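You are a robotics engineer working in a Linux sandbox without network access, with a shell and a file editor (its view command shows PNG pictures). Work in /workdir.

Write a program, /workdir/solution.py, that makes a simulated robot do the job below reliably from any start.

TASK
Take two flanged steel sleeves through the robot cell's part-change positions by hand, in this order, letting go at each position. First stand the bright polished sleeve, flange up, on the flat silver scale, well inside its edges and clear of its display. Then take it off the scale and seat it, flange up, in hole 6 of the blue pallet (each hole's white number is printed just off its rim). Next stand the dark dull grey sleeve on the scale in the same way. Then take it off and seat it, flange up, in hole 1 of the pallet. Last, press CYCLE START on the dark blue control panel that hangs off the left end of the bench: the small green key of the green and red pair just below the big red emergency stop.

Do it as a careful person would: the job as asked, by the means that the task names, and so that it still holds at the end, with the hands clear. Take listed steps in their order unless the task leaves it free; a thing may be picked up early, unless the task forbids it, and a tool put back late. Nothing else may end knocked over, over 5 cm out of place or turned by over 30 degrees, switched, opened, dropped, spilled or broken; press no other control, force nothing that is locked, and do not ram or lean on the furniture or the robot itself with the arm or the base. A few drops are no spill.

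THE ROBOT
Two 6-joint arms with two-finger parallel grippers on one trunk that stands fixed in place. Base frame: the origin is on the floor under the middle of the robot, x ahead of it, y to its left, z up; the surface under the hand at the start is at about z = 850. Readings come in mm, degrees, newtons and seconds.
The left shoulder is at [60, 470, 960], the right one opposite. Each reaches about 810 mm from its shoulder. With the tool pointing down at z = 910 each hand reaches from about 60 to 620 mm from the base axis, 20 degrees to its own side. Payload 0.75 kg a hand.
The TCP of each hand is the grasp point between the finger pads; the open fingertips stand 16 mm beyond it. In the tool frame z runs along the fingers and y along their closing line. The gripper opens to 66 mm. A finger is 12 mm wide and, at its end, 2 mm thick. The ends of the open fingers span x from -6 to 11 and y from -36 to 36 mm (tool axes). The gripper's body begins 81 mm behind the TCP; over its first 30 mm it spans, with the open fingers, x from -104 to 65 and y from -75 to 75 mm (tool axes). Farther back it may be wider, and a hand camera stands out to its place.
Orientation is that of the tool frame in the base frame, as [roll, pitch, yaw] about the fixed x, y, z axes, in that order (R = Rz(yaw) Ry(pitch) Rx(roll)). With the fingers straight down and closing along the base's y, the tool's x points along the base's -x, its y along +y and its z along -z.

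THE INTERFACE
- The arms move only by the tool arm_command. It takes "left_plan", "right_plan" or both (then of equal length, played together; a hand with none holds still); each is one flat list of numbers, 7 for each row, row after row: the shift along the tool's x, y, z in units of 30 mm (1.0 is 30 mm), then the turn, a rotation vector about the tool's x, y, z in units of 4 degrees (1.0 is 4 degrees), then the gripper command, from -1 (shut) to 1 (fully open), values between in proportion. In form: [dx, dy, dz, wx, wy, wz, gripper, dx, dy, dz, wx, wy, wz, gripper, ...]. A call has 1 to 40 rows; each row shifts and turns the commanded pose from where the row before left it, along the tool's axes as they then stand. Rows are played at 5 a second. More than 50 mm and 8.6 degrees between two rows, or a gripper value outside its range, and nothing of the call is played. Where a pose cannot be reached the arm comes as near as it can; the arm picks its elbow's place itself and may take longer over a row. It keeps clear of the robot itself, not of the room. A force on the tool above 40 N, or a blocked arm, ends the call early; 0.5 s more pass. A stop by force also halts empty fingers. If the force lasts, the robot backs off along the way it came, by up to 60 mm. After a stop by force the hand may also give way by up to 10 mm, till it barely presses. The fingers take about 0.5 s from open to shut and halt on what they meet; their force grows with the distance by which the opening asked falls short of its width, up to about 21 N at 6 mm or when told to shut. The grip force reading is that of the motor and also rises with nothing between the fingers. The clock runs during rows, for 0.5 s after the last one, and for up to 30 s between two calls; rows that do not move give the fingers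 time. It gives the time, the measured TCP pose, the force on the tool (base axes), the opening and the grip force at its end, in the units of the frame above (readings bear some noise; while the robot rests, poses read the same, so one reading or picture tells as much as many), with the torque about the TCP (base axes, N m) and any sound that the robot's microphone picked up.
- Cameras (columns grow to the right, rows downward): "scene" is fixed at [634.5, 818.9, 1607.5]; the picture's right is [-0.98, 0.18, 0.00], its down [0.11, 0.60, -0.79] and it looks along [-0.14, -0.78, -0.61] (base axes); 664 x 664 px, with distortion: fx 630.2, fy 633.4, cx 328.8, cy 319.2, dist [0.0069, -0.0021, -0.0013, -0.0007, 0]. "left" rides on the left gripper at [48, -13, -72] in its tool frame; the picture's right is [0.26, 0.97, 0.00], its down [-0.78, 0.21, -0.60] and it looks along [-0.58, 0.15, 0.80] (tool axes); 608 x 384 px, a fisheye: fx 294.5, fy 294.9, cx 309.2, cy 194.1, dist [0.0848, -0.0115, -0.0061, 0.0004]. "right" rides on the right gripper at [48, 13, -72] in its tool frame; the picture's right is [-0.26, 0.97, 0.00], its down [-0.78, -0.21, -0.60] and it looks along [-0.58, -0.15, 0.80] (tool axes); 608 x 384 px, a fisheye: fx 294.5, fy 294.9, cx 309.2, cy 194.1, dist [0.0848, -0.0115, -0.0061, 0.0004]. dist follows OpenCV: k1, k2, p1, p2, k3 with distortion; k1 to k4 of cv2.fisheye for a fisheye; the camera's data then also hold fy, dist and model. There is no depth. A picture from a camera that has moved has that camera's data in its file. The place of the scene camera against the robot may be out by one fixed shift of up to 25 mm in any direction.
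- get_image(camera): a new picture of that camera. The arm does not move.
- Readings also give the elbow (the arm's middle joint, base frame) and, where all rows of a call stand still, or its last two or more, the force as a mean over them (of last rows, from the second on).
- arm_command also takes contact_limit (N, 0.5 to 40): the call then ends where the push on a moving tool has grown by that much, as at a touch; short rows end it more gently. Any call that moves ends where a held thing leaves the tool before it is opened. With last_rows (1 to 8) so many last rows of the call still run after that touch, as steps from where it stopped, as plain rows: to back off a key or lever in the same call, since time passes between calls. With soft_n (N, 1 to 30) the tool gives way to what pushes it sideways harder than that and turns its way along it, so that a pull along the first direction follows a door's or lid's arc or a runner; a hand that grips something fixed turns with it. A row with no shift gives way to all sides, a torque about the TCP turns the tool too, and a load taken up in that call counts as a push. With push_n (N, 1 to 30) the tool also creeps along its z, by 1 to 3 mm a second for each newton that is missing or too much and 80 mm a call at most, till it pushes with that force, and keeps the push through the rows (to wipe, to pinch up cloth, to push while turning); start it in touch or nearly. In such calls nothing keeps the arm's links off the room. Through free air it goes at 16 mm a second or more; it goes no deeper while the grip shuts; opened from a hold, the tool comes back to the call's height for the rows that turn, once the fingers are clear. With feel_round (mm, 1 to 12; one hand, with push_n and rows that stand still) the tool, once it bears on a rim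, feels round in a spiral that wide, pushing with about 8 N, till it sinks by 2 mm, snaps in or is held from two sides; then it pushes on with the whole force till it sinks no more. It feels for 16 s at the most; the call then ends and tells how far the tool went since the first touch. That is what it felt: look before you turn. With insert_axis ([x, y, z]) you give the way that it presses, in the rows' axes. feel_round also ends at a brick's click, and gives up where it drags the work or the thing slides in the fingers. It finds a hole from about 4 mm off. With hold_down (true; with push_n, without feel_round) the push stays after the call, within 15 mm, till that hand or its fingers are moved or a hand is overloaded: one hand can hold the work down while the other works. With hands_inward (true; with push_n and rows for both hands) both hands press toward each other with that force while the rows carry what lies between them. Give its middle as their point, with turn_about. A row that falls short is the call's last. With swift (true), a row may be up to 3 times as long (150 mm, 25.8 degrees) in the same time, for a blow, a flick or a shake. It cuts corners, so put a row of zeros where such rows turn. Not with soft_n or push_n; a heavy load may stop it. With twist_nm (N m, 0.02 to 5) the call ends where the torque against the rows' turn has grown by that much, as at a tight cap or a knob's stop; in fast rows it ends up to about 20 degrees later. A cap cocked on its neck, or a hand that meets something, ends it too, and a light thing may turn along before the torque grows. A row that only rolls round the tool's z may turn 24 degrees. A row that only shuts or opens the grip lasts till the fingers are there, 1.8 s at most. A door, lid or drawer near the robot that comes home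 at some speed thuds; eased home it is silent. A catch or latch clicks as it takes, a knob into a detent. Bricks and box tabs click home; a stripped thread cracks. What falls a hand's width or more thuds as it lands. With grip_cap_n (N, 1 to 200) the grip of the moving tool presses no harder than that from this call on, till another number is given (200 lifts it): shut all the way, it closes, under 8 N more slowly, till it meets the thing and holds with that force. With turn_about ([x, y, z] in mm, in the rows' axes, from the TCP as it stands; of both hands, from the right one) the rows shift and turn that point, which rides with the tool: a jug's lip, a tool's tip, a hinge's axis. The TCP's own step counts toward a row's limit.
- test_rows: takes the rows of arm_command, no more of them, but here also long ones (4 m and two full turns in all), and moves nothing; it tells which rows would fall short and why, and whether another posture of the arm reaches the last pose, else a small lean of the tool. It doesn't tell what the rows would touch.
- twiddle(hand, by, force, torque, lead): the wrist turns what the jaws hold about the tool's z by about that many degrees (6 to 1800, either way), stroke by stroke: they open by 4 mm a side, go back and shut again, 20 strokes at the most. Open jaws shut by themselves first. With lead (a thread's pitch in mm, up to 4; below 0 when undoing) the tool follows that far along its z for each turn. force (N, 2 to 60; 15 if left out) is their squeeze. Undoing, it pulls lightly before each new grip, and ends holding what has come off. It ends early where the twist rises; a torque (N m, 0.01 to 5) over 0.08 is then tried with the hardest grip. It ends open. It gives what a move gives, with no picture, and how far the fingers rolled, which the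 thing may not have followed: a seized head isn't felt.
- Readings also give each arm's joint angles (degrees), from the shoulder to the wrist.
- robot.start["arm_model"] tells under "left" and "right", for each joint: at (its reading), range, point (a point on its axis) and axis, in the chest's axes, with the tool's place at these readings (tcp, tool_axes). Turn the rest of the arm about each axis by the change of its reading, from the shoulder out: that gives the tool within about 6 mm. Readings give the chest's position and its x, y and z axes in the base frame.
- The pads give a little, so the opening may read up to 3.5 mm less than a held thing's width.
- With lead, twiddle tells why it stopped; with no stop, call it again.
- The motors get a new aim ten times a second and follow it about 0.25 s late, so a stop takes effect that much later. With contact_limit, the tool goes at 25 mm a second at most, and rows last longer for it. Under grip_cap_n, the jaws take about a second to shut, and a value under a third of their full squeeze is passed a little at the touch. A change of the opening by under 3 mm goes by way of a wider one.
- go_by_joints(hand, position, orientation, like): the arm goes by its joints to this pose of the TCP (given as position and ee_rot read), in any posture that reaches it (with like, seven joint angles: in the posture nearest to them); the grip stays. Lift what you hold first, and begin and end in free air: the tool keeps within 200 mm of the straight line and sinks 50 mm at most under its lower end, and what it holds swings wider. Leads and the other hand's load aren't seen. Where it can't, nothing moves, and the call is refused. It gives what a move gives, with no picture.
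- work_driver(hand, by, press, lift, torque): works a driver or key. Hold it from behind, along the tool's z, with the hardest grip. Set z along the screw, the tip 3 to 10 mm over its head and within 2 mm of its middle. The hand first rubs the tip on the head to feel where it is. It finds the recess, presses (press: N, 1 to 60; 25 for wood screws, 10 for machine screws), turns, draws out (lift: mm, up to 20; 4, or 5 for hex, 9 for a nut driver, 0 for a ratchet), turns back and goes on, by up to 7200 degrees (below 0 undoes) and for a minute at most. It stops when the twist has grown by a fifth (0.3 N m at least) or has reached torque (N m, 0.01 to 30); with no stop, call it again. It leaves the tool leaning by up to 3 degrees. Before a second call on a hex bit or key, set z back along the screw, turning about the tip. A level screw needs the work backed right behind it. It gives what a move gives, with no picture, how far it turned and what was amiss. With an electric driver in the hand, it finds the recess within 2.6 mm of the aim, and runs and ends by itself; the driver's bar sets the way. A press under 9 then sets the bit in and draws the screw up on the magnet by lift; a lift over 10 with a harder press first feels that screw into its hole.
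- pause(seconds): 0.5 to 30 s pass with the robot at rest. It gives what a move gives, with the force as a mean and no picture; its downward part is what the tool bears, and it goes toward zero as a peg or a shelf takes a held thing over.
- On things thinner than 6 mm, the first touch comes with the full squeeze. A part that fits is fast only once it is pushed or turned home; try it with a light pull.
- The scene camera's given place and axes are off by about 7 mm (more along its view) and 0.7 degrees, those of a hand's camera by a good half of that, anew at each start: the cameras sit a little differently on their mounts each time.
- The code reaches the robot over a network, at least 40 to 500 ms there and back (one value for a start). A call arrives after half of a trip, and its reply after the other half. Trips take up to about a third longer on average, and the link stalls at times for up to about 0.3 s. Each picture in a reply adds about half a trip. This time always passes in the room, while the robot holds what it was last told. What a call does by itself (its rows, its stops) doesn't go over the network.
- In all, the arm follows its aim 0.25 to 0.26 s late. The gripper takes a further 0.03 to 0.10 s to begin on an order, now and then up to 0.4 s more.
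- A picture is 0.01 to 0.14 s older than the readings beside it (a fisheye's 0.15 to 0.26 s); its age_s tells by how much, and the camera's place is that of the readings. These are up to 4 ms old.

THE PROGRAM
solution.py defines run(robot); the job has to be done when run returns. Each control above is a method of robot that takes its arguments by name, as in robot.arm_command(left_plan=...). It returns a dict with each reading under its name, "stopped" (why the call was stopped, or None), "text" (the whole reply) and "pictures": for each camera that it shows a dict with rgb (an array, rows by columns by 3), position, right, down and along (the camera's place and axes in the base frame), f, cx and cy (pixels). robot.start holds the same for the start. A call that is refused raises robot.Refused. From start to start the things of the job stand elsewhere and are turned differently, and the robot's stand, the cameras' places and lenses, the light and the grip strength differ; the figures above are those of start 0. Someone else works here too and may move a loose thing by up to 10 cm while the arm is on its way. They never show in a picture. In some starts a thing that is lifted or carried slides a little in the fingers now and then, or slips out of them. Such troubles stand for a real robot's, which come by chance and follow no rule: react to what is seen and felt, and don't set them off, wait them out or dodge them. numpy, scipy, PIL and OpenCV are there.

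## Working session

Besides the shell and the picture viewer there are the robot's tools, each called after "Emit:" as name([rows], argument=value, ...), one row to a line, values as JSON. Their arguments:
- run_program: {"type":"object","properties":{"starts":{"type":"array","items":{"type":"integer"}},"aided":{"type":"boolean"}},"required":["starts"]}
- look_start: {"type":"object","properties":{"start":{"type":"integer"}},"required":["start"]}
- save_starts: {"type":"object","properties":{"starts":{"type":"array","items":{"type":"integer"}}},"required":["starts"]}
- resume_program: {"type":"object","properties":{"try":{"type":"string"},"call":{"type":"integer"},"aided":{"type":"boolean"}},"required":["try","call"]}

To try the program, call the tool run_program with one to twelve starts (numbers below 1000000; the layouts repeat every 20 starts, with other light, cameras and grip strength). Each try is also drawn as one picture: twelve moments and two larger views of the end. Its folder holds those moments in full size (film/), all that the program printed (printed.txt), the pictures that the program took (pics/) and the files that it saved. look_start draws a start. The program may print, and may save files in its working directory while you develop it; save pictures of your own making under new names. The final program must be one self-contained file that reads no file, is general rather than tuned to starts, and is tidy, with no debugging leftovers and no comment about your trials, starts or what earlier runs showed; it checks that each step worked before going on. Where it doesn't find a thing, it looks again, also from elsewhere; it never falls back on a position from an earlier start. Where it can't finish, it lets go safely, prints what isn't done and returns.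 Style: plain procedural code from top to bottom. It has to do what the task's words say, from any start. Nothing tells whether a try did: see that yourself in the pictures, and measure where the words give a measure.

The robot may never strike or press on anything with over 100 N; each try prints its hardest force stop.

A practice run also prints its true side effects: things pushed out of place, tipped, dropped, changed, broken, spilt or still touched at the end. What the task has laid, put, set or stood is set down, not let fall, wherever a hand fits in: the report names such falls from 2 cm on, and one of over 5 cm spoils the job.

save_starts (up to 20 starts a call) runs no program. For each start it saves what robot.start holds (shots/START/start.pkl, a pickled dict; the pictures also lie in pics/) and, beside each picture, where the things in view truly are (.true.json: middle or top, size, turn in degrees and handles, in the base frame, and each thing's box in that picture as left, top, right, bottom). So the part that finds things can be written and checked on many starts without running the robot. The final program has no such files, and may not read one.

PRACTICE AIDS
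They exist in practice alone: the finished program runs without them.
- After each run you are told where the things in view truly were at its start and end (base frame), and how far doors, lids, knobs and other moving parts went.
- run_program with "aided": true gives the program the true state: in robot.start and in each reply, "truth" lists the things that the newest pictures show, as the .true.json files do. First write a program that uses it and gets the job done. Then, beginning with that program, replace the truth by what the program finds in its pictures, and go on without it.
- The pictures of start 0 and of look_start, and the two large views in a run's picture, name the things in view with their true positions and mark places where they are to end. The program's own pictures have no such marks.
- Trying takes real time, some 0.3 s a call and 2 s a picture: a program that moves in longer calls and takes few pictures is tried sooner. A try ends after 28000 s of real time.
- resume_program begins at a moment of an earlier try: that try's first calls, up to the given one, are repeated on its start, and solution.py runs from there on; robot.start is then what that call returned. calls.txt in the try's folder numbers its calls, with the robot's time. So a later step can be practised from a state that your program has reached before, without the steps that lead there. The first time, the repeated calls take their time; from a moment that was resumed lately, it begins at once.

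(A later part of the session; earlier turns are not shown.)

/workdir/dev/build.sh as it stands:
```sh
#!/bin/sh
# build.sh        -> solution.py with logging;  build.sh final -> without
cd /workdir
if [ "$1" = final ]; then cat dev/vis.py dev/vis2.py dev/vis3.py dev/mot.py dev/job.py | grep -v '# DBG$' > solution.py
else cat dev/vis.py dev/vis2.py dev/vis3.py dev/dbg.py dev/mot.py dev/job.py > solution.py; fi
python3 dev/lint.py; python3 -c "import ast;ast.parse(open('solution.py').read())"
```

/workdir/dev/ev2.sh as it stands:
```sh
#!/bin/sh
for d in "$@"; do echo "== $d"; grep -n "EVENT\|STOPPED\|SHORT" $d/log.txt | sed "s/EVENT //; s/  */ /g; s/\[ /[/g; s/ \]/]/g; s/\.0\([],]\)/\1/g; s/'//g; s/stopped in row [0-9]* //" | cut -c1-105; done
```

```bash
cd /workdir && cat dev/job.py
```

```text
SEATS = {"polished": 6, "dull": 1}
WORK_CENTRE = np.array([420.0, 0.0, BENCH_Z])
SEARCH_SPOTS = ((130, 120), (130, -30), (-40, 120), (-40, -60), (-40, -230))
PAN_CENTRE, PAN_ROOM, PAN_LIMIT = np.array([18.0, 0.0, 0.0]), np.array([24.0, 27.0]), np.array([39.0, 42.0])
# Flat spots between the pallet's holes, where a sleeve can rest while it changes hands.
RESTS = [np.array([x, y, 0.0]) for x in (-40, 0, 40) for y in (-39, 0, 39) if x == 0 or y != 0]
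# The fixture stands behind the scale: how far left it goes, its height in front, and how its posts rise to the back.
FIXTURE_LEFT, FIXTURE_HEIGHT, FIXTURE_RISE = -65.0, 120.0, 0.4
HOLE_DEPTH, CLEARANCE = 22.0, 18.0
# A held sleeve looks about 1 mm farther from the shoulder than it is. Should its foot keep catching on a hole's rim,
# the aim moves round the hole's middle.
SETTING_OFFSETS = ((1.0, 0.0), (1.0, 0.0), (3.2, 0.0), (1.0, 2.2), (1.0, -2.2), (-1.2, 0.0))
# How far the fingers lean at least, and at most when seating, when standing on the scale and when reaching out.
LEAST_TILT, SEATING_TILT, STANDING_TILT, MOST_TILT = 15.0, 32.0, 40.0, 60.0
# Farther out than this the shoulder hardly raises a sleeve, so it is first slid nearer.
LIFTING_RANGE = 620.0


def scene_view(cell):
    view = make_view(cell["robot"].get_image(camera="scene")["pictures"]["scene"])
    view["p"] = view["p"] + cell["scene_shift"]
    return view


def levelled(fit):
    return dict(p=fit["p"], R=righting(fit["R"][:, 2]) @ fit["R"])


def well_seen(fit, share, count):
    return fit is not None and fit["share"] > share and fit["share"] * fit["seen"] > count


def clearest(fits):
    return max(fits, key=lambda fit: fit["share"] * fit["seen"])


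def level_grid(half, step):
    return np.mgrid[-half:half + 1:step, -half:half + 1:step, 0:1].reshape(3, -1).T


def upright(fit):
    return fit["R"][2, 2] > np.cos(np.radians(7))


def bench_height(cell):
    return cell["pallet"]["p"][2] - PALLET_TOP


def use(cell, hand):
    """The arm that is to work next; the other one gets out of its way."""
    for arm in cell["arms"].values():
        if arm["hand"] != hand:
            park(arm)
    return cell["arms"][hand]


def look_for_pallet(arm, guess):
    for offset in ((0, 0, 0), (0, 90, 0), (0, -90, 0), (100, 0, 0), (-80, 0, 0)):
        view = look_at(arm, guess + offset, 190)
        fit = find_pallet(view, guess + offset, 120)
        dbg("pallet", arm["hand"], fs(fit))  # DBG
        if well_seen(fit, 0.56, 110) and fit["R"][2, 2] > 0.98:
            return view, fit
    raise Unfinished("the pallet was not found")


def survey_pallet(cell, overview):
    """Finds the pallet and the scale, and brings both hands and the scene camera into one frame by the pallet.

    The frame is that of the right hand's first sight of the pallet. From then on the scene camera keeps it."""
    from_scene = find_pallet(overview, WORK_CENTRE + PALLET_TOP * UP, 250)
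    dbg("pallet scene", fs(from_scene))  # DBG
    in_scene = well_seen(from_scene, 0.55, 120)
    pallet = levelled(from_scene) if in_scene else cell.get("pallet")
    for hand in ("right", "left"):
        arm = use(cell, hand)
        view, fit = look_for_pallet(arm, WORK_CENTRE + PALLET_TOP * UP if pallet is None else pallet["p"])
        if pallet is None or np.linalg.norm(turn_of(pallet["R"] @ fit["R"].T)) > 10:
            pallet = levelled(fit)
        correct_twist(arm, view, pallet["R"] @ fit["R"].T, [fit])
        if "pallet" not in cell:
            pallet["p"] = fit["p"]
            if in_scene:
                cell["scene_shift"] = fit["p"] - from_scene["p"]
                overview["p"] = overview["p"] + cell["scene_shift"]
        correct_shift(arm, view, pallet["p"] - fit["p"])
        cell["pallet"] = pallet
        if hand == "right":
            survey_scale(cell, overview)
        dbg("twist", hand, turn_of(arm["twist"]), "shift", arm["shift"])  # DBG


def survey_scale(cell, overview):
    arm = use(cell, "right")
    level = WORK_CENTRE * LEVEL + [-50, -150, bench_height(cell) + SCALE_TOP]
    places = [cell["scale"]["p"] if "scale" in cell else find_scale(overview, level, 130)["p"]]
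    for place in places + [level + [x, y, 0] for x, y in ((0, 0), (0, -150), (0, 150), (80, -50))]:
        for _ in range(2):
            nearer = place + 55 * unit((arm["shoulder"] - place) * LEVEL)
            fit = find_scale(look_at(arm, nearer, 250, 0.0), place, 130)
            dbg("scale", fs(fit))  # DBG
            if not (well_seen(fit, 0.7, 55) and fit["match"] > 0.45):
                break
            if fit["display"] > 0.012:
                cell["scale"] = levelled(fit)
                return
            place = fit["p"]
    raise Unfinished("the scale was not found")


def sleeves_in(cell, view, centre, half, count):
    """The upright sleeves that a view shows, each with its brightness against that of the bench."""
    centre = centre * LEVEL + (bench_height(cell) + SLEEVE_HEIGHT) * UP
    image, free, _ = top_view(view, view["rgb"], centre - SLEEVE_HEIGHT * UP, 250, 5.0)
    wood = image[(free > 0.5) & (image[..., 0] > 1.25 * image[..., 2])]
    found = [fit for fit in find_flanges(view, centre, half, (2, 15, 28), count) if upright(fit)]
    for fit in found:
        fit["shine"] = np.log(flange_brightness(view, fit) / (np.median(wood.mean(1)) if len(wood) else 128.0))
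        dbg("   flange", fs(fit))  # DBG
    return found


def arm_for(cell, place):
    return use(cell, "left" if place[1] > -130 else "right")


def standing_sleeves(cell, overview):
    """Up to two sleeves that stand flange up, the brighter one first."""
    from_scene = sleeves_in(cell, overview, WORK_CENTRE, 330, 4)
    places = [fit["p"] for fit in from_scene] + list(cell["sleeves"].values())
    places += [WORK_CENTRE + [x, y, SLEEVE_HEIGHT] for x, y in SEARCH_SPOTS]
    found = []
    for place in places:
        if len(found) < 2 and all(np.linalg.norm(place - fit["p"]) > 45 for fit in found):
            for fit in sleeves_in(cell, look_at(arm_for(cell, place), place, 160), place, 130, 3):
                if all(np.linalg.norm(fit["p"] - other["p"]) > 45 for other in found):
                    found.append(fit)
    found = sorted(found, key=lambda fit: -fit["rings"])[:2]
    twins = [[other for other in from_scene if np.linalg.norm(other["p"] - fit["p"]) < 45] for fit in found]
    shines = [fit["shine"] + (twin[0]["shine"] if all(twins) else 0.0) for fit, twin in zip(found, twins)]
    dbg("shines", *shines)  # DBG
    return [found[i]["p"] for i in np.argsort(shines)[::-1]]


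def name_sleeves(tops, known):
    """Of two sleeves the first, brighter one is the polished one, unless one is still where it was known to be."""
    def stayed(names):
        return sum(np.linalg.norm(top - known[name]) < 25 for name, top in zip(names, tops) if name in known)

    return dict(zip(max(("polished", "dull"), ("dull", "polished"), key=stayed), tops))


def seat_of(cell, hole):
    """Where the top of a sleeve is when it sits in this hole."""
    return cell["pallet"]["p"] + cell["pallet"]["R"] @ HOLES[hole] + (SLEEVE_HEIGHT - HOLE_DEPTH) * UP


def place_of(cell, top):
    """Where a sleeve with this top stands: a hole's number, "scale", "pallet" or "bench"."""
    for hole in HOLES:
        off = top - seat_of(cell, hole)
        if np.hypot(*off[:2]) < 10 and abs(off[2]) < 7:
            return hole
    for place, centre, half in (("scale", PAN_CENTRE, PAN_LIMIT), ("pallet", 0.0, PALLET_HALF)):
        off = (top - cell[place]["p"]) @ cell[place]["R"] - centre
        if (np.abs(off[:2]) < half).all() and abs(off[2] - SLEEVE_HEIGHT) < 9:
            return place
    return "bench"


def others(cell, name):
    return [top for key, top in cell["sleeves"].items() if key != name]


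def grasp_pose(top, R, axis=UP):
    return top - FLANGE_THICKNESS / 2 * axis - R @ GRASP_POINT


def spots_at(cell, name, place):
    """Where the top of a sleeve may come to be at a place, each with the cost of choosing it."""
    if place in HOLES:
        return [(seat_of(cell, place), 0.0)]
    if place == "scale":
        offsets = level_grid(1, 1) * [*PAN_ROOM, 0]
        spots = [(PAN_CENTRE + offset, 0.15 * np.linalg.norm(offset)) for offset in offsets]
    else:
        spots = [(rest, 0.5 * (56 - min(np.linalg.norm(rest - hole) for hole in HOLES.values()))) for rest in RESTS]
    spots = [(cell[place]["p"] + cell[place]["R"] @ spot + SLEEVE_HEIGHT * UP, cost) for spot, cost in spots]
    return [spot for spot in spots if all(np.linalg.norm(spot[0] - other) > 85 for other in others(cell, name))]


def strain(cell, arm, start, end, place):
    """How awkward it is for an arm to take a sleeve from start to end, and the tilt of its fingers for that."""
    height = cell["pallet"]["p"][2] + CLEARANCE + SLEEVE_HEIGHT - FLANGE_THICKNESS / 2
    least, easy = (max(tilt_to_reach(arm, top * LEVEL + height * UP, reach) for top in (start, end))
                   for reach in (LOADED_LIMIT, LOADED_REACH))
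    if place == "pallet" and tilt_to_reach(arm, start, ARM_LIMIT - 2) <= MOST_TILT:
        least = min(least, MOST_TILT)
    limit = SEATING_TILT if place in HOLES else STANDING_TILT
    tilt = max(LEAST_TILT, least, min(easy, limit))
    if tilt > (MOST_TILT if place == "pallet" else limit):
        return np.inf, tilt
    over_fixture = arm["hand"] == "right" and tilt > 30 and place_of(cell, start) == "bench"
    cost = 15 + max(tilt, 30) + 8 * np.clip(easy - tilt, 0, 12) + 250 * over_fixture
    return cost + 40 * cell["mishaps"].count((arm["hand"], place)), tilt


def easiest_way(cell, name, start, goals, may_rest, known):
    """Cost and first move (hand, tilt, spot, place) of a sleeve's easiest way from start through the goals."""
    key = (*start, len(goals), may_rest)
    if goals and key not in known:
        plans = [(np.inf, None)]
        for place, onward in ((goals[0], goals[1:]), ("pallet", goals))[:1 + may_rest]:
            for spot, cost in spots_at(cell, name, place):
                cost += easiest_way(cell, name, spot, onward, place != "pallet", known)[0]
                for hand, arm in cell["arms"].items():
                    awkward, tilt = strain(cell, arm, start, spot, place)
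                    plans.append((cost + awkward, (hand, tilt, spot, place)))
        known[key] = min(plans, key=lambda plan: plan[0])
    return known.get(key, (0.0, None))


def plan_move(cell, name, goals):
    """Hand, tilt, spot and place of the next move of a sleeve."""
    move = easiest_way(cell, name, cell["sleeves"][name], goals, True, {})[1]
    if move is None:
        raise Unfinished(f"the {name} sleeve is out of reach")
    dbg("PLAN", name, cell["sleeves"][name], place_of(cell, cell["sleeves"][name]), "->", *move, None)  # DBG
    return move


def hide_sleeve(view, p, R):
    for radius, depths in ((FLANGE_RADIUS, (0, FLANGE_THICKNESS)), (BODY_RADIUS, (0, SLEEVE_HEIGHT))):
        hide(view, np.vstack([ring(radius + 0.5, 24, -depth)[0] for depth in depths]) @ R.T + p, 5)


def align(cell, arm, view, place, fits=(), spread=8):
    """Corrects the arm's idea of its pose, and the fits, by the scale or pallet. Tells whether that was seen."""
    thing = cell["scale" if place == "scale" else "pallet"]
    starts = thing["p"] + level_grid(spread, 8)
    if place == "scale":
        tries = [fit_scale(view, start, thing["R"]) for start in starts]
    else:
        tries = [fit_pallet(view, start, thing["R"], (8, 8, 5, 2, 2, 2), (14, 10, 7, 4, 3, 2, 2)) for start in starts]
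    fit = clearest(tries)
    dbg("   align", place, fs(fit), "off", fit["p"] - thing["p"])  # DBG
    if not well_seen(fit, 0.6, 17):
        return False
    if place != "scale":
        correct_twist(arm, view, righting(fit["R"][:, 2]), [fit, *fits])
        correct_twist(arm, view, thing["R"] @ fit["R"].T, [fit, *fits])
    correct_shift(arm, view, thing["p"] - fit["p"])
    for other in fits:
        other["p"] = other["p"] + thing["p"] - fit["p"]
    return True


def sight_sleeve(cell, arm, name, spread):
    """Looks at a standing sleeve, which also shows the arm where up is. Tells whether it is about where it was."""
    view = look(arm)
    top = cell["sleeves"][name]
    fit = fit_flange(view, top, np.eye(3), spread)
    dbg("   sight", fs(fit), "off", fit["p"] - top)  # DBG
    if not (well_seen(fit, 0.48, 60) and upright(fit)):
        return False
    correct_twist(arm, view, righting(fit["R"][:, 2]), [fit])
    place = place_of(cell, top)
    if place != "bench" and spread > 6:
        for other in others(cell, name) + [fit["p"]]:
            hide_sleeve(view, other, np.eye(3))
        align(cell, arm, view, place, [fit])
    cell["sleeves"][name] = fit["p"]
    return True


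def holding(arm):
    return abs(arm["opening"] - 2 * FLANGE_RADIUS + 1.5) < 3.5


def held_pose(arm, view):
    return view["tool_p"] + view["tool_R"] @ arm["held"][0], view["tool_R"] @ arm["held"][1]


def held_by_top(view, p, R):
    """The pose of the held sleeve from its top face, if the camera looks down on that; or None."""
    for spread, lean in ((4, 3), (12, 8)) if (view["p"] - p) @ R[:, 2] > 6 else ():
        fit = fit_flange(view, p, R, spread, lean)
        dbg("   held", fs(fit), "tool", view["tool_R"].T @ (fit["p"] - view["tool_p"]))  # DBG
        if well_seen(fit, 0.65, 80):
            return fit
    return None


def held_by_side(view, p, R):
    """The pose of the held sleeve from its whole outline, even if it has swivelled between the pads; or None."""
    swivels = [turn(angle * view["tool_R"][:, 1]) @ R for angle in range(-24, 25, 6)]
    fit = find_sleeve(view, [(p + FLANGE_THICKNESS / 2 * (S - R)[:, 2] + level_grid(6, 3) + rise * UP, S)
                             for S in swivels for rise in (-6, -3, 0, 3)])
    dbg("EVENT held by side", fs(fit))  # DBG
    return fit if well_seen(fit, 0.45, 80) else None


def sight_held(arm, view):
    """Updates the pose of the held sleeve in the tool's frame. Tells whether it was seen."""
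    fit = held_by_top(view, *held_pose(arm, view)) or held_by_side(view, *held_pose(arm, view))
    if fit is not None:
        arm["held"] = view["tool_R"].T @ (fit["p"] - view["tool_p"]), view["tool_R"].T @ fit["R"]
    return fit is not None


def let_go(arm):
    arm["held"] = None
    set_grip(arm, 1.0)
    nudge(arm, 22 * UP - 12 * arm["R"][:, 2])
    nudge(arm, 30 * UP - 50 * arm["R"][:, 2], speed=15.0)


def close_on(arm, top, axes, R):
    """Shuts the fingers on the sleeve with this pose, if the tool has got to it. Tells whether it is held."""
    off = (grasp_pose(top, R, axes[:, 2]) - arm["p"]) @ R
    dbg("grasp off", off, "reach", np.linalg.norm(wrist_of(arm, arm["p"], arm["twist"].T @ arm["R"])))  # DBG
    if (np.abs(off) < [4.5, 3, 6]).all():
        arm["held"] = (top - arm["p"]) @ arm["R"], arm["R"].T @ axes
        set_grip(arm, -1.0)
        dbg("opening", arm["opening"])  # DBG
        if holding(arm):
            return True
    let_go(arm)
    return False
< truncated lines 332-591 >
...)])
    return fit if well_seen(fit, 0.45, 60) else None


def wrist_angles(arm, p, R):
    """How far the wrist has to bend, and the tool to roll about the fingers, for a pose."""
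    wrist = wrist_of(arm, p, R)
    dip = np.degrees(np.arccos(min(np.linalg.norm(wrist) / STRAIGHT_ARM, 1.0)))
    forearm = turn(dip * unit(np.cross(UP, wrist))) @ unit(wrist)
    hinge = np.cross(forearm, R[:, 2]) @ R
    return np.degrees([np.arccos(forearm @ R[:, 2]), np.arctan2(hinge[0], hinge[1])])


def picking_pose(fallen, tilt, roll):
    """The tool's pose that would lean by tilt if the sleeve stood, rolled about the sleeve's axis."""
    axis = fallen["R"][:, 2]
    R = turn(roll * axis) @ tool_axes(heading_of(axis), tilt - np.degrees(np.arccos(axis[2])))
    return grasp_pose(fallen["p"], R, axis), R


def picking_cost(cell, arm, name, fallen, tilt, roll):
    p, R = picking_pose(fallen, tilt, roll)
    reach = np.linalg.norm(wrist_of(arm, p + 40 * UP, R))
    if R[2, 2] > -0.5 or reach > EASY_REACH:
        return np.inf
    room = headroom(cell, name, HAND_POINTS @ R.T + p)
    bends, spins = np.abs([wrist_angles(arm, p + rise * UP, R) for rise in (0, 90)]).T
    if room < 1 or bends.min() < 15 or bends.max() > 121 or spins.max() > 163:
        return np.inf
    cost = 0.1 * spins.max() + 20 * abs(R[2, 1]) + 4 * max(8 - room, 0) + max(reach - LOADED_REACH, 0)
    cost += abs(tilt - 36) if tilt in ERECTING_TILTS else 35 + 0.2 * tilt
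    return cost + 30 * cell["picks"].count((arm["hand"], tilt in ERECTING_TILTS))


def easiest_pick(cell, name, fallen, hands, tilts):
    """Cost, hand, tilt and roll of the easiest way to take hold of a fallen sleeve."""
    return min((picking_cost(cell, cell["arms"][hand], name, fallen, tilt, roll), hand, tilt, roll)
               for hand in hands for tilt in tilts for roll in range(0, 360, 6))


def places_to_search(cell, name, overview):
    """Where a lost sleeve was last known, the places round that and those that have changed, the nearest first."""
    last_known = cell["sleeves"][name] * LEVEL + (cell["pallet"]["p"][2] + 10) * UP
    places = [last_known]
    for place in changed_places(cell, overview) + list(last_known + ring(110.0, 6)[0]):
        if all(np.linalg.norm(place - other) > 35 for other in places):
            places.append(place)
    return sorted(places, key=lambda place: np.linalg.norm(place - last_known))


def look_for_fallen(cell, name, overview):
    """The pose of a fallen sleeve that a hand can get at, with the hand, tilt and roll for that; or None."""
    fits = []
    for place in places_to_search(cell, name, overview):
        view = look_at(arm_for(cell, place), place, 150, 5.0)
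        for other in others(cell, name):
            hide_sleeve(view, other, np.eye(3))
        fits.append(find_sleeve(view, fallen_poses(cell, place)))
        if well_seen(fits[-1], 0.5, 150) and fits[-1]["match"] > 1.05:
            break
    for fit in sorted((fit for fit in fits if well_seen(fit, 0.5, 80)), key=lambda fit: -fit["match"]):
        fallen = sight_fallen(look_at(arm_for(cell, fit["p"]), fit["p"], 70, 25.0), fit, 16)
        if fallen is not None and fallen["match"] > 0.8:
            cost, *picking = easiest_pick(cell, name, fallen, SIDE, [*ERECTING_TILTS, *TURNING_TILTS])
            dbg("EVENT fallen", picking, cost, fallen["p"], heading_of(fallen["R"][:, 2]), np.degrees(np.arccos(fallen["R"][2, 2])))  # DBG
            if np.isfinite(cost):
                return fallen, *picking
    return None


def roll_tool(arm, degrees):
    """Rolls the tool about the fingers."""
    return steer(arm, [(arm["aim_p"], arm["aim_R"] @ turn(part * degrees * UP)) for part in (0.5, 1.0)], 15.0)


def grasp_fallen(arm, fallen, tilt, roll):
    """Takes hold of a fallen sleeve by its flange. Tells whether it is held."""
    p, R = picking_pose(fallen, tilt, roll)
    above = p - 75 * R[:, 2] + 30 * UP
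    spin = wrist_angles(arm, above, R)[1]
    if go_over(arm, above, R @ turn(-spin * UP)) or roll_tool(arm, spin):
        return False
    for spread, back in ((28, 48), (8, 30), (4, 0)):
        seen = sight_fallen(look(arm), fallen, spread)
        if seen is None and back > 40:
            return False
        fallen = seen or fallen
        p, R = picking_pose(fallen, tilt, roll)
        settle(arm, p - back * R[:, 2], R, 1.0 + spread / 10, 1.5 + spread / 5)
    return close_on(arm, fallen["p"], fallen["R"], R)


def spin_of(arm):
    return wrist_angles(arm, arm["aim_p"], arm["aim_R"])[1]


def erect(cell, arm, name, place, spot):
    """Turns the held sleeve upright and stands it at spot. Tells whether it stands."""
    if not carry_to(arm, [carrying_pose(arm, spot * LEVEL + swinging_height(cell))], 10.0):
        return False
    sight_place(cell, arm, name, place, 16)
    settle(arm, *carrying_pose(arm, spot + 25 * UP), 3.0, 6.0)
    return set_down(cell, arm, name, place, spot)


def laying_pose(cell, arm, name, spot, tilt):
    """The tool's pose that lays the held sleeve at spot, headed so that it can be stood up from there."""
    plans = []
    for heading in range(0, 360, 15):
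        top = spot + turn(heading * UP) @ [25, 0, LYING_HEIGHT - SLEEVE_HEIGHT]
        lying = dict(p=top, R=turn(heading * UP) @ turn([0, LYING_TILT, 0]))
        cost, _, _, roll = easiest_pick(cell, name, lying, [arm["hand"]], [tilt])
        if np.isfinite(cost):
            cost += easiest_pick(cell, name, lying, SIDE, ERECTING_TILTS)[0]
        plans.append((cost, picking_pose(lying, tilt, roll)))
    cost, pose = min(plans, key=lambda plan: plan[0])
    dbg("EVENT laying", cost, 15 * int(np.argmin([plan[0] for plan in plans])))  # DBG
    return pose if np.isfinite(cost) else None


def lay_down(cell, arm, name, place, spot, tilt):
    """Turns the held sleeve round and lays it at spot. Tells whether it lies there."""
    pose = laying_pose(cell, arm, name, spot, tilt)
    if pose is None:
        return False
    p, R = pose
    spin = wrist_angles(arm, p + 50 * UP, R)[1]
    if not carry_to(arm, [(p + 50 * UP, R @ turn(-spin * UP))], 10.0) or roll_tool(arm, spin):
        return False
    sight_place(cell, arm, name, place, 16)
    settle(arm, p + 22 * UP, R, 3.0, 6.0, 2.0)
    return abs(lower(arm, p, R, 25.0)) < 20


def swinging_height(cell):
    """At this height a sleeve can be turned any way without touching the other one."""
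    return (cell["pallet"]["p"][2] + 2 * SLEEVE_HEIGHT) * UP


def rescue(cell, name, fallen, hand, tilt, roll):
    """Picks up a fallen sleeve and stands it, or lays it the other way round, on the pallet or on the scale."""
    arm = use(cell, hand)
    cell["sleeves"][name] = fallen["p"]
    if grasp_fallen(arm, fallen, tilt, roll):
        place, spot = resting_spot(cell, arm, name, ("pallet", "scale") if hand == "left" else ("scale", "pallet"))
        aside = (0.7 * arm["p"] + 0.3 * spot) * LEVEL + swinging_height(cell)
        placed = lift(arm, 40) and carry_to(arm, [(aside, arm["R"] @ turn(-0.3 * spin_of(arm) * UP))], 10.0)
        if placed:
            roll_tool(arm, -spin_of(arm))
            if tilt in ERECTING_TILTS:
                placed = erect(cell, arm, name, place, spot)
            else:
                placed = lay_down(cell, arm, name, place, spot, tilt)
        if not placed:
            lower(arm, arm["p"], arm["R"], 150.0)
        dbg_truth(arm)  # DBG
        dbg("EVENT placed", placed)  # DBG
        cell["sleeves"][name] = spot if placed else arm["p"]
        nudge(arm, 4 * UP)
        let_go(arm)
    cell["picks"].append((hand, tilt in ERECTING_TILTS))
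    roll_tool(arm, -spin_of(arm))
    travel(arm, [(arm["p"] + 15 * UP, leaning(arm, arm["p"], LEAST_TILT))], 15.0)


def survey(cell):
    """Finds the pallet, the scale and both sleeves, and stands up a sleeve that has fallen over."""
    known, cell["picks"] = dict(cell["sleeves"]), []
    for _ in range(8):
        for arm in cell["arms"].values():
            park(arm)
        overview = scene_view(cell)
        cell.setdefault("first_picture", overview["rgb"])
        survey_pallet(cell, overview)
        tops = standing_sleeves(cell, overview)
        if len(tops) == 2:
            cell["sleeves"] = name_sleeves(tops, known)
            return
        if tops and known:
            standing, name = sorted(known, key=lambda name: np.linalg.norm(tops[0] - known[name]))
            cell["sleeves"][standing] = tops[0]
            found = look_for_fallen(cell, name, overview)
            if found is not None:
                rescue(cell, name, *found)
    raise Unfinished("a sleeve was found neither standing nor lying where a hand can pick it up")


def bring(cell, name, goals):
    for _ in range(10):
        if place_of(cell, cell["sleeves"][name]) == cell["set_at"].get(name) == goals[0]:
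            return
        if not move_sleeve(cell, name, goals):
            survey(cell)
    raise Unfinished(f"the {name} sleeve did not get to its place")


def check_seats(cell):
    """Looks whether both sleeves still sit in their holes, and seats again one that does not."""
    for _ in range(3):
        arm, seated = use(cell, "left"), []
        for name, hole in SEATS.items():
            hover(arm, cell["sleeves"][name], 80, 15.0)
            seated.append(sight_sleeve(cell, arm, name, 22) and place_of(cell, cell["sleeves"][name]) == hole)
        if all(seated):
            return
        survey(cell)
        for name, hole in SEATS.items():
            bring(cell, name, (hole,))
    raise Unfinished("the sleeves were not both seen in their holes")


FINGERTIP = np.array([4.0, 0.0, 15.5])
# How far the wrist may be sent from the shoulder to reach the panel.
PRESSING_LIMIT = 600.0
# The key is at the end of its travel when it pushes back harder than this.
KEY_HOME_FORCE = 8.0


def look_for_key(arm):
    set_grip(arm, 1.0)
    for side, height, heading in ((-50, 130, -12), (-130, 130, -25), (0, 130, 10), (-50, 200, -12), (-50, 70, -12)):
        swing_to(arm, arm["shoulder"] + [450, side, height], tool_axes(heading, 88))
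        key = find_key(look(arm))
        dbg("key", fs(key))  # DBG
        if well_seen(key, 0.7, 70):
            return key
    raise Unfinished("the CYCLE START key was not found")


def pressing_axes(arm, key):
    """Fingers square to the panel, or turned from that toward the arm's own line as far as the reach demands."""
    square = tool_axes(heading_of(key["R"][:, 0]), 90)
    line = key["p"] - arm["shoulder"]
    swing = turn_of(tool_axes(heading_of(line), 90 + np.degrees(np.arcsin(unit(line)[2]))) @ square.T)
    for part in np.linspace(0, 1, 11):
        R = turn(part * swing) @ square
        if np.linalg.norm(wrist_of(arm, key["p"] - R @ FINGERTIP, arm["twist"].T @ R)) < EASY_REACH:
            break
    return R


def sight_key(arm, key):
    """The key's pose, seen anew from close by, or None."""
    view = look(arm)
    starts = [key["p"]] + [p for p, _ in key_pairs(view) if np.linalg.norm(p - key["p"]) < 40]
    fit = clearest(fit_key(view, p, key["R"], close=True) for p in starts)
    dbg("   key", fs(fit), "off", fit["p"] - key["p"])  # DBG
    red, green, _ = sample(view["rgb"], project(view, upright_ring(fit["p"], 1, 12)[0])).mean(0)
    return dict(p=fit["p"], R=key["R"]) if well_seen(fit, 0.6, 40) and green > red else None


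def advance(arm, goal, R, step):
    """Takes the tool along its fingers as far as goal, steering onto the line through it, and ends early at a click.

    Steady steps keep each joint turning one way, so that its friction does not make the tool hunt. On the stretched
    arm that friction can trip the force stop, so a stop counts only if the tool has got no farther since the last."""
    left_at_stop = np.inf
    for _ in range(40):
        off, lead = (goal - arm["p"]) @ R, (arm["aim_p"] - arm["p"]) @ R
        dbg("    advance", off, "lag", (arm["p"] - arm["aim_p"]) @ R, arm["force"] @ R)  # DBG
        if off[2] < 1:
            return True
        stopped = nudge(arm, R @ [*np.clip(0.7 * off[:2], -2 * step, 2 * step), step], 0.5 * turn_to(arm, R))
        left = (goal - arm["p"]) @ R[:, 2]
        if arm["clicked"] or stopped and left > left_at_stop - 0.3:
            break
        if stopped:
            left_at_stop = left
            nudge(arm, R @ (lead * LEVEL))
    return False


def press_key(arm, key):
    """One approach to the key with the shut fingers. Tells whether it clicked."""
    R = pressing_axes(arm, key)
    arm["grip"] = -1.0
    travel(arm, [(key["p"] - R @ (FINGERTIP + [0, 0, gap]) + rise * UP, R) for gap, rise in ((170, 15), (120, 0))])
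    for gap, step in ((70, 12.0), (32, 7.0), (7, 4.0)):
        key = sight_key(arm, key)
        if key is None or not advance(arm, key["p"] - R @ (FINGERTIP + [0, 0, gap]), R, step):
            return False
    if np.hypot(*((key["p"] - arm["p"]) @ R - FINGERTIP)[:2]) > 4.5:
        return False
    friction = arm["force"]
    advance(arm, key["p"] - R @ (FINGERTIP - [0, 0, 7]), R, 1.6)
    if not arm["clicked"]:
        return False
    for _ in range(3):
        if nudge(arm, 0.8 * R[:, 2]) or (friction - arm["force"]) @ R[:, 2] > KEY_HOME_FORCE:
            break
    return True


def press_cycle_start(cell):
    arm = use(cell, "left")
    park(arm)
    arm["limit"] = PRESSING_LIMIT
    for _ in range(5):
        clicked = press_key(arm, look_for_key(arm))
        dbg("clicked", clicked)  # DBG
        nudge(arm, -25 * arm["R"][:, 2])
        for _ in range(4):
            if not nudge(arm, -110 * arm["R"][:, 2], speed=15.0):
                break
        if clicked:
            return
    raise Unfinished("CYCLE START did not click")


def clear_hands(cell):
    """Sets down whatever is still held and takes both hands away from the work."""
    for arm in cell["arms"].values():
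        try:
            if arm["held"] is not None and holding(arm):
                lower(arm, arm["p"], arm["R"], 150.0)
            if arm["held"] is not None:
                let_go(arm)
            park(arm)
        except cell["robot"].Refused as reason:
            print(f"The {arm['hand']} hand could not be taken away: {reason}")


def run(robot):
    cell = dict(robot=robot, arms={hand: make_arm(robot, hand) for hand in SIDE}, scene_shift=np.zeros(3),
                sleeves={}, set_at={}, mishaps=[])
    to_do = [step for name, hole in SEATS.items()
             for step in (f"stand the {name} sleeve on the scale", f"seat the {name} sleeve in hole {hole}")]
    to_do += ["check both seats", "press CYCLE START"]
    try:
        survey(cell)
        for name, hole in SEATS.items():
            for goals in (("scale", hole), (hole,)):
                bring(cell, name, goals)
                to_do.pop(0)
        for step in (check_seats, press_cycle_start):
            step(cell)
            to_do.pop(0)
    except (Unfinished, robot.Refused) as reason:
        print(f"Stopped, because {reason}. Not done: {'; '.join(to_do)}.")
    clear_hands(cell)
```

```bash
cd /workdir && sed -n 330,595p dev/job.py
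```

```text
    let_go(arm)
    return False


def grasp(cell, arm, name, tilt):
    """Takes hold of a standing sleeve by its flange. Tells whether it is held."""
    R = leaning(arm, cell["sleeves"][name], tilt)
    go_over(arm, grasp_pose(cell["sleeves"][name], R) - 70 * R[:, 2] + 35 * UP, R)
    for spread, back, rise in ((22, 38, 0.9 * max(tilt - 25, 0)), (6, 0, 0)):
        if not sight_sleeve(cell, arm, name, spread):
            return False
        top = cell["sleeves"][name]
        R = leaning(arm, top, tilt)
        settle(arm, grasp_pose(top, R) - back * R[:, 2] + rise * UP, R, 1.0 + back / 40, 1.5 + back / 12)
    return close_on(arm, top, np.eye(3), R)


def room_on_bench(view, foot, half, step):
    """How far each point of a grid round foot lies from the bench's edges and from the things on it."""
    image, free, grid = top_view(view, warmth(view), foot, half, step)
    wood = (free > 0.5) & (image > 0.55 * np.percentile(image[free > 0.5], 80))
    wood = cv2.medianBlur(wood.astype(np.uint8), 5)
    bench = np.zeros_like(wood)
    if wood.any():
        cv2.fillConvexPoly(bench, cv2.convexHull(cv2.findNonZero(wood)), 1)
    bare = cv2.medianBlur(bench & (wood | (free < 0.5)), 5)
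    return step * cv2.distanceTransform(bare, cv2.DIST_L2, 5), grid


def slid_nearer(cell, arm, name):
    """Where a sleeve that is too far out for lifting can be slid to over bare bench, or None."""
    top, half, step = cell["sleeves"][name], 210.0, 3.0
    inward = (arm["shoulder"] - top) * LEVEL
    if place_of(cell, top) != "bench" or np.linalg.norm(inward) < LIFTING_RANGE:
        return None
    view = look_at(arm, top + 70 * unit(inward), 170)
    hide_sleeve(view, top, np.eye(3))
    room, grid = room_on_bench(view, top - SLEEVE_HEIGHT * UP, half, step)
    shifts = (grid[::2, ::2].reshape(-1, 3) - top) * LEVEL
    shifts = shifts[np.linalg.norm(shifts, axis=1) < 130]
    ways = shifts[:, None] * np.linspace(0, 1, 25)[:, None]
    gaps = [sample(room, (ways[..., 1::-1] + half) / step) - BODY_RADIUS]
    for other in others(cell, name):
        gaps.append(np.linalg.norm((top + ways - other) * LEVEL, axis=2) - 2 * FLANGE_RADIUS - 15)
    for thing, size in ((cell["pallet"], PALLET_HALF), (cell["scale"], SCALE_HALF)):
        outside = np.maximum(np.abs((top + ways - thing["p"]) @ thing["R"])[..., :2] - size, 0)
        gaps.append(np.linalg.norm(outside, axis=2) - BODY_RADIUS)
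    gaps = np.min(gaps, 0)
    clear = (gaps[:, -1] > 18) & (gaps.min(1) > np.minimum(gaps[:, 0] - 3, 18))
    gain = np.linalg.norm(inward) - np.maximum(np.linalg.norm(inward - shifts, axis=1), LIFTING_RANGE - 30)
    best = np.where(clear, gain - 0.25 * np.linalg.norm(shifts, axis=1), -np.inf).argmax()
    dbg("EVENT slide", shifts[best], gain[best], clear[best], gaps[best, 0])  # DBG
    return top + shifts[best] if clear[best] and gain[best] > 15 else None


def slide(cell, arm, name, spot):
    """Slides the gripped sleeve along the bench, which bears its weight. Tells whether it is still in the fingers."""
    top, R = cell["sleeves"][name], arm["R"]
    goal = arm["p"] + spot - top
    for _ in range(14):
        shift = (goal - arm["p"]) * LEVEL
        dbg("    slide", shift, "lag", arm["p"] - arm["aim_p"], arm["force"], arm["opening"], turn_to(arm, R))  # DBG
        if np.linalg.norm(shift) < 6 or not holding(arm):
            break
        easing = (arm["p"][2] + 12 - arm["aim_p"][2]) * UP
        nudge(arm, shift * min(1.0, 22 / np.linalg.norm(shift)) + easing, turn_to(arm, R), 4.0)
    cell["sleeves"][name] = spot + (arm["p"] - goal) * LEVEL
    return holding(arm)


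def lift(arm, height):
    """Raises the held sleeve straight up by height, in steps that keep it over its spot. Tells whether it got there."""
    goal, R = arm["p"] + height * UP, arm["R"]
    for _ in range(24):
        shift = goal - arm["p"]
        dbg("    lift", shift, "lag", arm["p"] - arm["aim_p"], arm["force"], arm["opening"], turn_to(arm, R))  # DBG
        if shift[2] < 3 or not holding(arm) or nudge(arm, 0.8 * shift * LEVEL + 8 * UP, turn_to(arm, R)):
            break
    return holding(arm) and arm["p"][2] > goal[2] - 3


def lower(arm, goal, R, beyond=12.0):
    """Lowers the held sleeve straight down till it bears on something. Tells how far above goal the tool is then."""
    sinking, stalls = False, 0
    for _ in range(70):
        shift, height = goal - arm["p"], arm["p"][2]
        dbg("    lower", shift, "lag", arm["p"] - arm["aim_p"], arm["force"], arm["opening"])  # DBG
        if stalls >= (1 if arm["force"][2] > 8.5 else 3) or shift[2] > beyond or not holding(arm):
            break
        steering = 0.0 if stalls else 0.6
        if nudge(arm, steering * shift * LEVEL - 4 * UP, steering * turn_to(arm, R)):
            break
        sunk = height - arm["p"][2]
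        sinking = sinking or sunk > 2.5 or arm["force"][2] > 8.5
        stalls = stalls + 1 if sinking and sunk < 1.3 else 0
    return arm["p"][2] - goal[2]


def carrying_pose(arm, top):
    """The pose of the tool that holds the sleeve upright with its top at top."""
    R = facing(arm, top, righting(arm["R"] @ arm["held"][1][:, 2]) @ arm["R"])
    return top - R @ arm["held"][0], R


def carry_to(arm, poses, speed):
    """Takes the loaded hand through the poses, aiming above them by as much as the arm sags now."""
    sag, droop = (arm["aim_p"][2] - arm["p"][2]) * UP, arm["R"].T @ arm["twist"] @ arm["aim_R"]
    return not steer(arm, [(p + sag, arm["twist"].T @ R @ droop) for p, R in poses], speed) and holding(arm)


def carry(cell, arm, name, spot):
    """Lifts the sleeve over what lies on its way and takes it to above spot. Tells whether it got there."""
    for attempt in range(3):
        way = np.linspace(arm["p"], spot, 30) * LEVEL
        tops = [spot * LEVEL + (cell["pallet"]["p"][2] + CLEARANCE + SLEEVE_HEIGHT) * UP]
        for other in others(cell, name):
            near = way[np.linalg.norm(way - other * LEVEL, axis=1) < 72]
            if len(near):
                tops.insert(0, near[-1] + (other[2] + CLEARANCE + SLEEVE_HEIGHT) * UP)
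        poses = [carrying_pose(arm, top) for top in tops]
        if lift(arm, poses[0][0][2] - arm["p"][2]) and carry_to(arm, poses, 14.0 - 4 * attempt):
            dbg("carried", arm["p"], "lag", arm["p"] - arm["aim_p"], arm["opening"], "reach", np.linalg.norm(wrist_of(arm, arm["p"], arm["twist"].T @ arm["R"])))  # DBG
            return True
    return False


def sight_place(cell, arm, name, place, spread=8):
    """Looks at the held sleeve and at the place below it. Tells whether both were seen."""
    view = look(arm)
    seen = sight_held(arm, view)
    hide_sleeve(view, *held_pose(arm, view))
    for other in others(cell, name):
        hide_sleeve(view, other, np.eye(3))
    return align(cell, arm, view, place, spread=spread) and seen


def set_down(cell, arm, name, place, spot):
    """Stands or seats the held sleeve at spot. Tells whether it has got there."""
    depth = HOLE_DEPTH if place in HOLES else 0.0
    hovers = ((20, 1.0), (9, 1.0), (7, 0.8)) if depth else ((12, 2.0),)
    for outward, sideways in SETTING_OFFSETS:
        goal = spot + turn(heading_of(spot - arm["shoulder"]) * UP) @ [outward, sideways, 0]
        for gap, exactness in hovers:
            if not holding(arm) or not (sight_place(cell, arm, name, place) or place == "pallet"):
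                return False
            settle(arm, *carrying_pose(arm, goal + (depth + gap) * UP), exactness, 4.0, tries=6)
        short = lower(arm, *carrying_pose(arm, goal))
        dbg("short", short)  # DBG
        if abs(short) < (7 if depth else 11) and holding(arm):
            cell["sleeves"][name], cell["set_at"][name] = spot, place
            return True
        lift(arm, depth + CLEARANCE - short)
    return False


def resting_spot(cell, arm, name, places):
    """The first of the places that has room for a sleeve, and a good spot on it near the arm."""
    place = next(place for place in places if spots_at(cell, name, place))
    costs = [(np.linalg.norm(spot - arm["shoulder"]) + 8 * cost, spot) for spot, cost in spots_at(cell, name, place)]
    return place, min(costs, key=lambda entry: entry[0])[1]


def move_sleeve(cell, name, goals):
    """One move of a sleeve toward the first of its goals. Tells whether it ended where it was meant to."""
    hand, tilt, spot, place = plan_move(cell, name, goals)
    arm = use(cell, hand)
    nearer = slid_nearer(cell, arm, name)
    if nearer is not None:
        spot, place = nearer, "bench"
    if not grasp(cell, arm, name, tilt):
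        return False
    cell["set_at"][name] = None
    if place == "bench":
        placed = slide(cell, arm, name, spot)
    else:
        placed = carry(cell, arm, name, spot) and set_down(cell, arm, name, place, spot)
    if not holding(arm):
        cell["sleeves"][name] = arm["p"]
    elif not placed:
        cell["mishaps"].append((hand, place))
        haven, rest = resting_spot(cell, arm, name, ("pallet", "scale"))
        dbg("PUT BACK", rest)  # DBG
        if not (carry(cell, arm, name, rest) and set_down(cell, arm, name, haven, rest)):
            lower(arm, arm["p"], arm["R"], 150.0)
    nudge(arm, 4 * UP)
    let_go(arm)
    placed = placed and sight_sleeve(cell, arm, name, 14)
    dbg("NOW", name, placed, cell["sleeves"][name], place_of(cell, cell["sleeves"][name]))  # DBG
    return placed and place_of(cell, cell["sleeves"][name]) == place


# A sleeve on its side rests on its flange and its foot: the lean of its axis, and the height of its top's middle.
LYING_TILT, LYING_HEIGHT = 76.0, 31.0
# The same for a sleeve that leans with its foot in a hole.
LEANING = ((16.0, 53.0), (28.0, 44.0), (39.0, 35.0), (50.0, 31.0), (61.0, 31.0))
# Points on the underside of a sleeve whose axis leans toward x, ring by ring from its top to its foot.
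UNDERSIDE = np.array([[np.interp(depth, *PROFILE) * turn(angle * UP)[:, 0] - depth * UP for angle in range(-50, 51, 25)]
                      for depth in (0, 12, 24, 36, 49, 62)])
# The angles between the fingers and a fallen sleeve's axis at which it can be stood up, or else turned round.
ERECTING_TILTS, TURNING_TILTS = range(28, 45, 4), range(52, 125, 8)
# Points on the fingers and on the front of the gripper's body, in the tool's frame.
FINGER_POINTS = np.linspace((4, 36, 16), (16, 48, -20), 4)
HAND_POINTS = np.vstack([FINGER_POINTS, FINGER_POINTS * [1, -1, 1],
                         [[x, y, -81] for x in (65, 10, -45, -104) for y in (-75, -25, 25, 75)]])


def ground_under(cell, points, margin):
    """The height of the bench, the scale or the pallet at each point, or within margin of it."""
    heights = np.full(points.shape[:-1], bench_height(cell))
    for thing, half in ((cell["scale"], SCALE_HALF), (cell["pallet"], PALLET_HALF)):
        heights[(np.abs((points - thing["p"]) @ thing["R"])[..., :2] < half + margin).all(-1)] = thing["p"][2]
    return heights


def headroom(cell, name, points):
    """How far the points stay from the ground, from the other sleeve and from the fixture behind the scale."""
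    behind_scale = points[:, 0] - cell["scale"]["p"][0] - SCALE_HALF[0]
    over_fixture = points[:, 2] - bench_height(cell) - FIXTURE_HEIGHT - FIXTURE_RISE * behind_scale
    gaps = [points[:, 2] - ground_under(cell, points, 5),
            np.max([-behind_scale, points[:, 1] - FIXTURE_LEFT, over_fixture], 0)]
    for other in others(cell, name):
        beside = np.linalg.norm((points - other) * LEVEL, axis=1) - FLANGE_RADIUS - 8
        gaps.append(np.maximum(beside, points[:, 2] - other[2]))
    return np.min(gaps)


def changed_places(cell, overview):
    """Where the scene camera shows something of a sleeve's size that differs from its first picture."""
    change = np.log((overview["rgb"] + 20) / (cell["first_picture"] + 20))
    change = np.clip(np.abs(change - np.median(change, (0, 1))).max(2) - 0.06, 0, 0.3)
    image, _, grid = top_view(overview, change, cell["pallet"]["p"] + [60, -100, 10], 280, 5.0)
    score = cv2.GaussianBlur(image, (0, 0), 4) - 0.7 * cv2.GaussianBlur(image, (0, 0), 14)
    return [grid[row, column] for value, row, column in peaks(score, 8, 13) if value > 0.06]


def resting_tops(cell, places, R):
    """Over which of the places, and how high, the top of a sleeve with these axes is when both its ends bear."""
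    underside = UNDERSIDE @ R.T
    heights = (ground_under(cell, places[:, None, None] + underside, 1) - underside[..., 2]).max(2)
    both_bear = np.abs(heights[:, :4].max(1) - heights[:, 4:].max(1)) < 6
    return np.c_[places[:, :2], heights.max(1)][both_bear]


def fallen_poses(cell, place):
    """How a sleeve may lie, or lean on an edge or in a hole, near a place: groups of tops, each with its axes."""
    headings = [turn(heading * UP) for heading in range(0, 360, 12)]
    leans = [R @ turn([0, LYING_TILT + more, 0]) for R in headings for more in range(-48, 37, 12)]
    poses = [(resting_tops(cell, place + tile + level_grid(22, 4), R), R) for tile in level_grid(48, 48) for R in leans]
    poses = [(tops, R) for tops, R in poses if len(tops)]
    for hole in HOLES.values():
        feet = cell["pallet"]["p"] + cell["pallet"]["R"] @ hole + level_grid(12, 4)
        for tilt, height in LEANING * int(np.linalg.norm(feet.mean(0) - place) < 75):
            top = np.array([SLEEVE_HEIGHT * np.sin(np.radians(tilt)), 0, height])
            poses += [(feet + R @ top, R @ turn([0, tilt, 0])) for R in headings]
    return poses


def sight_fallen(view, fallen, spread):
    """The pose of a fallen sleeve, seen anew within about spread mm of where it was, or None."""
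    tops = fallen["p"] + level_grid(spread, 4)
    fit = find_sleeve(view, [(tops + rise * spread * UP, turn(swing * spread * UP) @ fallen["R"])
                             for rise in (-0.4, 0, 0.4) for swing in (-0.3, 0, 0.3)])
    return fit if well_seen(fit, 0.45, 60) else None


def wrist_angles(arm, p, R):
```

```bash
cd /workdir && mkdir -p dev/v9 && cp dev/{vis,vis2,vis3,mot,job}.py dev/v9/ && sh dev/build.sh final && cp solution.py dev/v9/solution.py && awk 'length>120' solution.py | head; wc -l solution.py; grep -n "dbg\|DBG" solution.py | head; sh dev/ev2.sh runs/044_start{365,368,369,372}
```

```text
1699 solution.py
== runs/044_start365
25:truth before survey [(p, [530, 79, 881], 0), (d, [616, 57, 881], 0)]
65:drop polished left [90.6 20.2 109.1]
67:truth before survey [(p, [557, 65, 874], 76), (d, [616, 57, 881], 0)]
111:fallen [left, 28, 0] inf [585.2 88.4 878.7] 48.52 75.33
114:fallen [left, 28, 0] inf [585.4 88.6 878.4] 48.69 75.38
144:fallen [left, 28, 0] inf [585.5 89. 877.7] 48.36 75.64
186:fallen [left, 28, 0] inf [585.4 89. 877.6] 48.56 75.76
189:fallen [left, 28, 0] inf [585.4 89.1 878.1] 48.60 75.55
235:fallen [left, 28, 0] inf [585.9 88.8 878.2] 48.54 75.67
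238:fallen [left, 28, 0] inf [586.1 88.8 878.5] 48.52 75.51
268:fallen [left, 28, 0] inf [585.7 88.6 878.2] 48.56 75.53
298:fallen [left, 28, 0] inf [585.9 88.2 877.] 48.05 76.30
340:fallen [left, 28, 0] inf [585.7 88.6 878.2] 48.32 75.66
343:fallen [left, 28, 0] inf [585.3 89.1 878.9] 48.94 75.29
389:fallen [left, 28, 0] inf [584.8 88.6 878.1] 48.70 75.43
392:fallen [left, 28, 0] inf [585.1 88.7 878.7] 48.74 75.20
== runs/044_start368
39:drop polished left [23.6 125.5 78.5]
41:truth before survey [(p, [419, 130, 874], 76), (d, [618, -24, 881], 0)]
66:fallen [left, 36, 0] 9.53 [422.6 154.1 877.6] 88.71 75.82
104: true [(p, [392, 12, 911], 0), (d, [618, -24, 881], 0)] tool tilt 38.31 open 56.00
105:placed True
207:slide [-42. 120. -0.] 108.62 True 46.09
228:slide [-42. 30. -0.] 50.59 True 70.09
289:truth before survey [(p, [349, -101, 889], 0), (d, [389, -40, 911], 0)]
328:drop dull right [11.5 -123.5 104.2]
330:truth before survey [(p, [349, -101, 889], 0), (d, [408, -203, 892], 76)]
360:fallen [right, 36, 0] 9.95 [413.1 -236.3 894.4] -85.14 76.62
396: true [(p, [349, -101, 889], 0), (d, [418, -250, 899], 1)] tool tilt 37.88 open 56.60
397:placed True
432:drop dull right [17.5 -143.8 92.3]
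434:truth before survey [(p, [349, -101, 889], 0), (d, [400, -149, 897], 60)]
462:fallen [left, 28, 0] inf [405.1 -129.7 909.1] 77.60 58.77
490:fallen [left, 28, 0] inf [408. -126.3 907.3] 79.34 57.98
493:fallen [left, 28, 0] inf [404.8 -130.3 909.1] 77.55 58.94
521:fallen [left, 28, 0] inf [407.2 -127.7 907.1] 78.71 58.84
524:fallen [left, 28, 0] inf [405.1 -130.4 908.] 78.78 59.27
552:fallen [left, 28, 0] inf [407.3 -126.4 908.1] 79.58 57.87
555:fallen [left, 28, 0] inf [404.9 -130.2 908.9] 77.81 59.36
583:fallen [left, 28, 0] inf [408.2 -126.5 907.2] 79.12 58.22
586:fallen [left, 28, 0] inf [404.6 -129.9 908.6] 79.58 59.61
614:fallen [left, 28, 0] inf [408. -126.5 907.] 79.38 58.21
617:fallen [left, 28, 0] inf [405.1 -130.3 908.4] 78.84 59.32
645:fallen [left, 28, 0] inf [407.7 -126.8 907.5] 79.23 58.27
648:fallen [left, 28, 0] inf [404.6 -129. 909.2] 78.15 59.69
676:fallen [left, 28, 0] inf [408. -126.9 907.2] 79.20 58.32
679:fallen [left, 28, 0] inf [405. -130.2 908.6] 78.60 59.26
== runs/044_start369
61:truth before survey [(p, [341, 108, 911], 0), (d, [489, 110, 881], 0)]
97:drop polished right [21.6 -140.7 99.6]
99:truth before survey [(p, [344, -28, 896], 60), (d, [489, 110, 881], 0)]
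125:fallen [left, 36, 348] 15.12 [351.9 5.3 910.9] 73.50 59.88
163: true [(p, [340, 131, 911], 0), (d, [489, 110, 881], 0)] tool tilt 37.01 open 56.70
164:placed True
320:drop dull left [49.3 -139.9 103.4]
322:truth before survey [(p, [299, 20, 889], 0), (d, [417, -57, 890], 71)]
373:fallen [left, 124, 18] 71.07 [430.8 -73.2 902.8] -58.24 70.65
397:laying 78.24 225
400:held by side [315.3 124.4 992.6] [69.7 37.7 -131.6] sh 0.44 n 149 match 0.933
413: true [(p, [299, 21, 889], 0), (d, [335, 132, 904], 76)] tool tilt 48.69 open 55.70
414:placed True
464:fallen [left, 36, 0] 6.60 [309.2 124.9 916.1] -138.94 76.43
500: true [(p, [299, 21, 889], 0), (d, [340, 132, 911], 0)] tool tilt 33.83 open 55.60
501:placed True
575:STOPPED (right hand): the held thing left the tool; the commanded pose is now th [369.3 -14.7 987.7] 
578:drop dull right [35.6 -118.1 103.6]
580:truth before survey [(p, [299, 21, 889], 0), (d, [367, -54, 888], 68)]
811:fallen [left, 28, 0] inf [699.3 145.7 879.2] -104.42 85.67
874:fallen [left, 28, 0] inf [694.6 146.7 880.6] -104.78 87.73
== runs/044_start372
107:drop polished right [-11.6 -135.9 92.9]
109:truth before survey [(p, [366, -72, 890], 72), (d, [511, -51, 881], 0)]
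135:fallen [right, 84, 0] 63.51 [386.3 -96. 893.8] -38.06 69.46
157:laying 67.37 120
160:held by side [354.3 -131.8 952.6] [-79.3 26.7 81.1] sh 0.69 n 133 match 1.045
175: true [(p, [365, -162, 892], 76), (d, [511, -51, 881], 0)] tool tilt 10.37 open 54.90
176:placed True
203:fallen [right, 36, 0] 5.83 [338.1 -141.4 894.2] 122.84 73.60
237: true [(p, [369, -152, 899], 1), (d, [511, -51, 881], 0)] tool tilt 37.41 open 56.10
238:placed True
306:slide [-42. 102. -0.] 100.88 True 20.86
418:drop dull right [29.8 -135. 97.5]
420:truth before survey [(p, [301, 2, 889], 0), (d, [476, -77, 882], 96)]
451:fallen [left, 28, 0] inf [487.1 -59.6 871.1] 56.15 96.44
484:fallen [left, 28, 0] inf [486.3 -59.1 871.8] 56.52 96.32
518:fallen [left, 28, 0] inf [487. -59.8 870.6] 56.33 96.22
552:fallen [left, 28, 0] inf [486.8 -59.8 871.7] 56.30 96.45
589:fallen [left, 28, 0] inf [486.3 -58.9 871.7] 56.65 96.48
592:fallen [left, 28, 0] inf [488.2 -62.8 868.5] 55.35 97.37
629:fallen [left, 28, 0] inf [486.3 -59.1 871.8] 56.49 96.31
667:fallen [left, 28, 0] inf [486.8 -59.8 870.9] 56.12 96.51
702:fallen [left, 28, 0] inf [486.8 -59.8 871.1] 55.85 96.72
```

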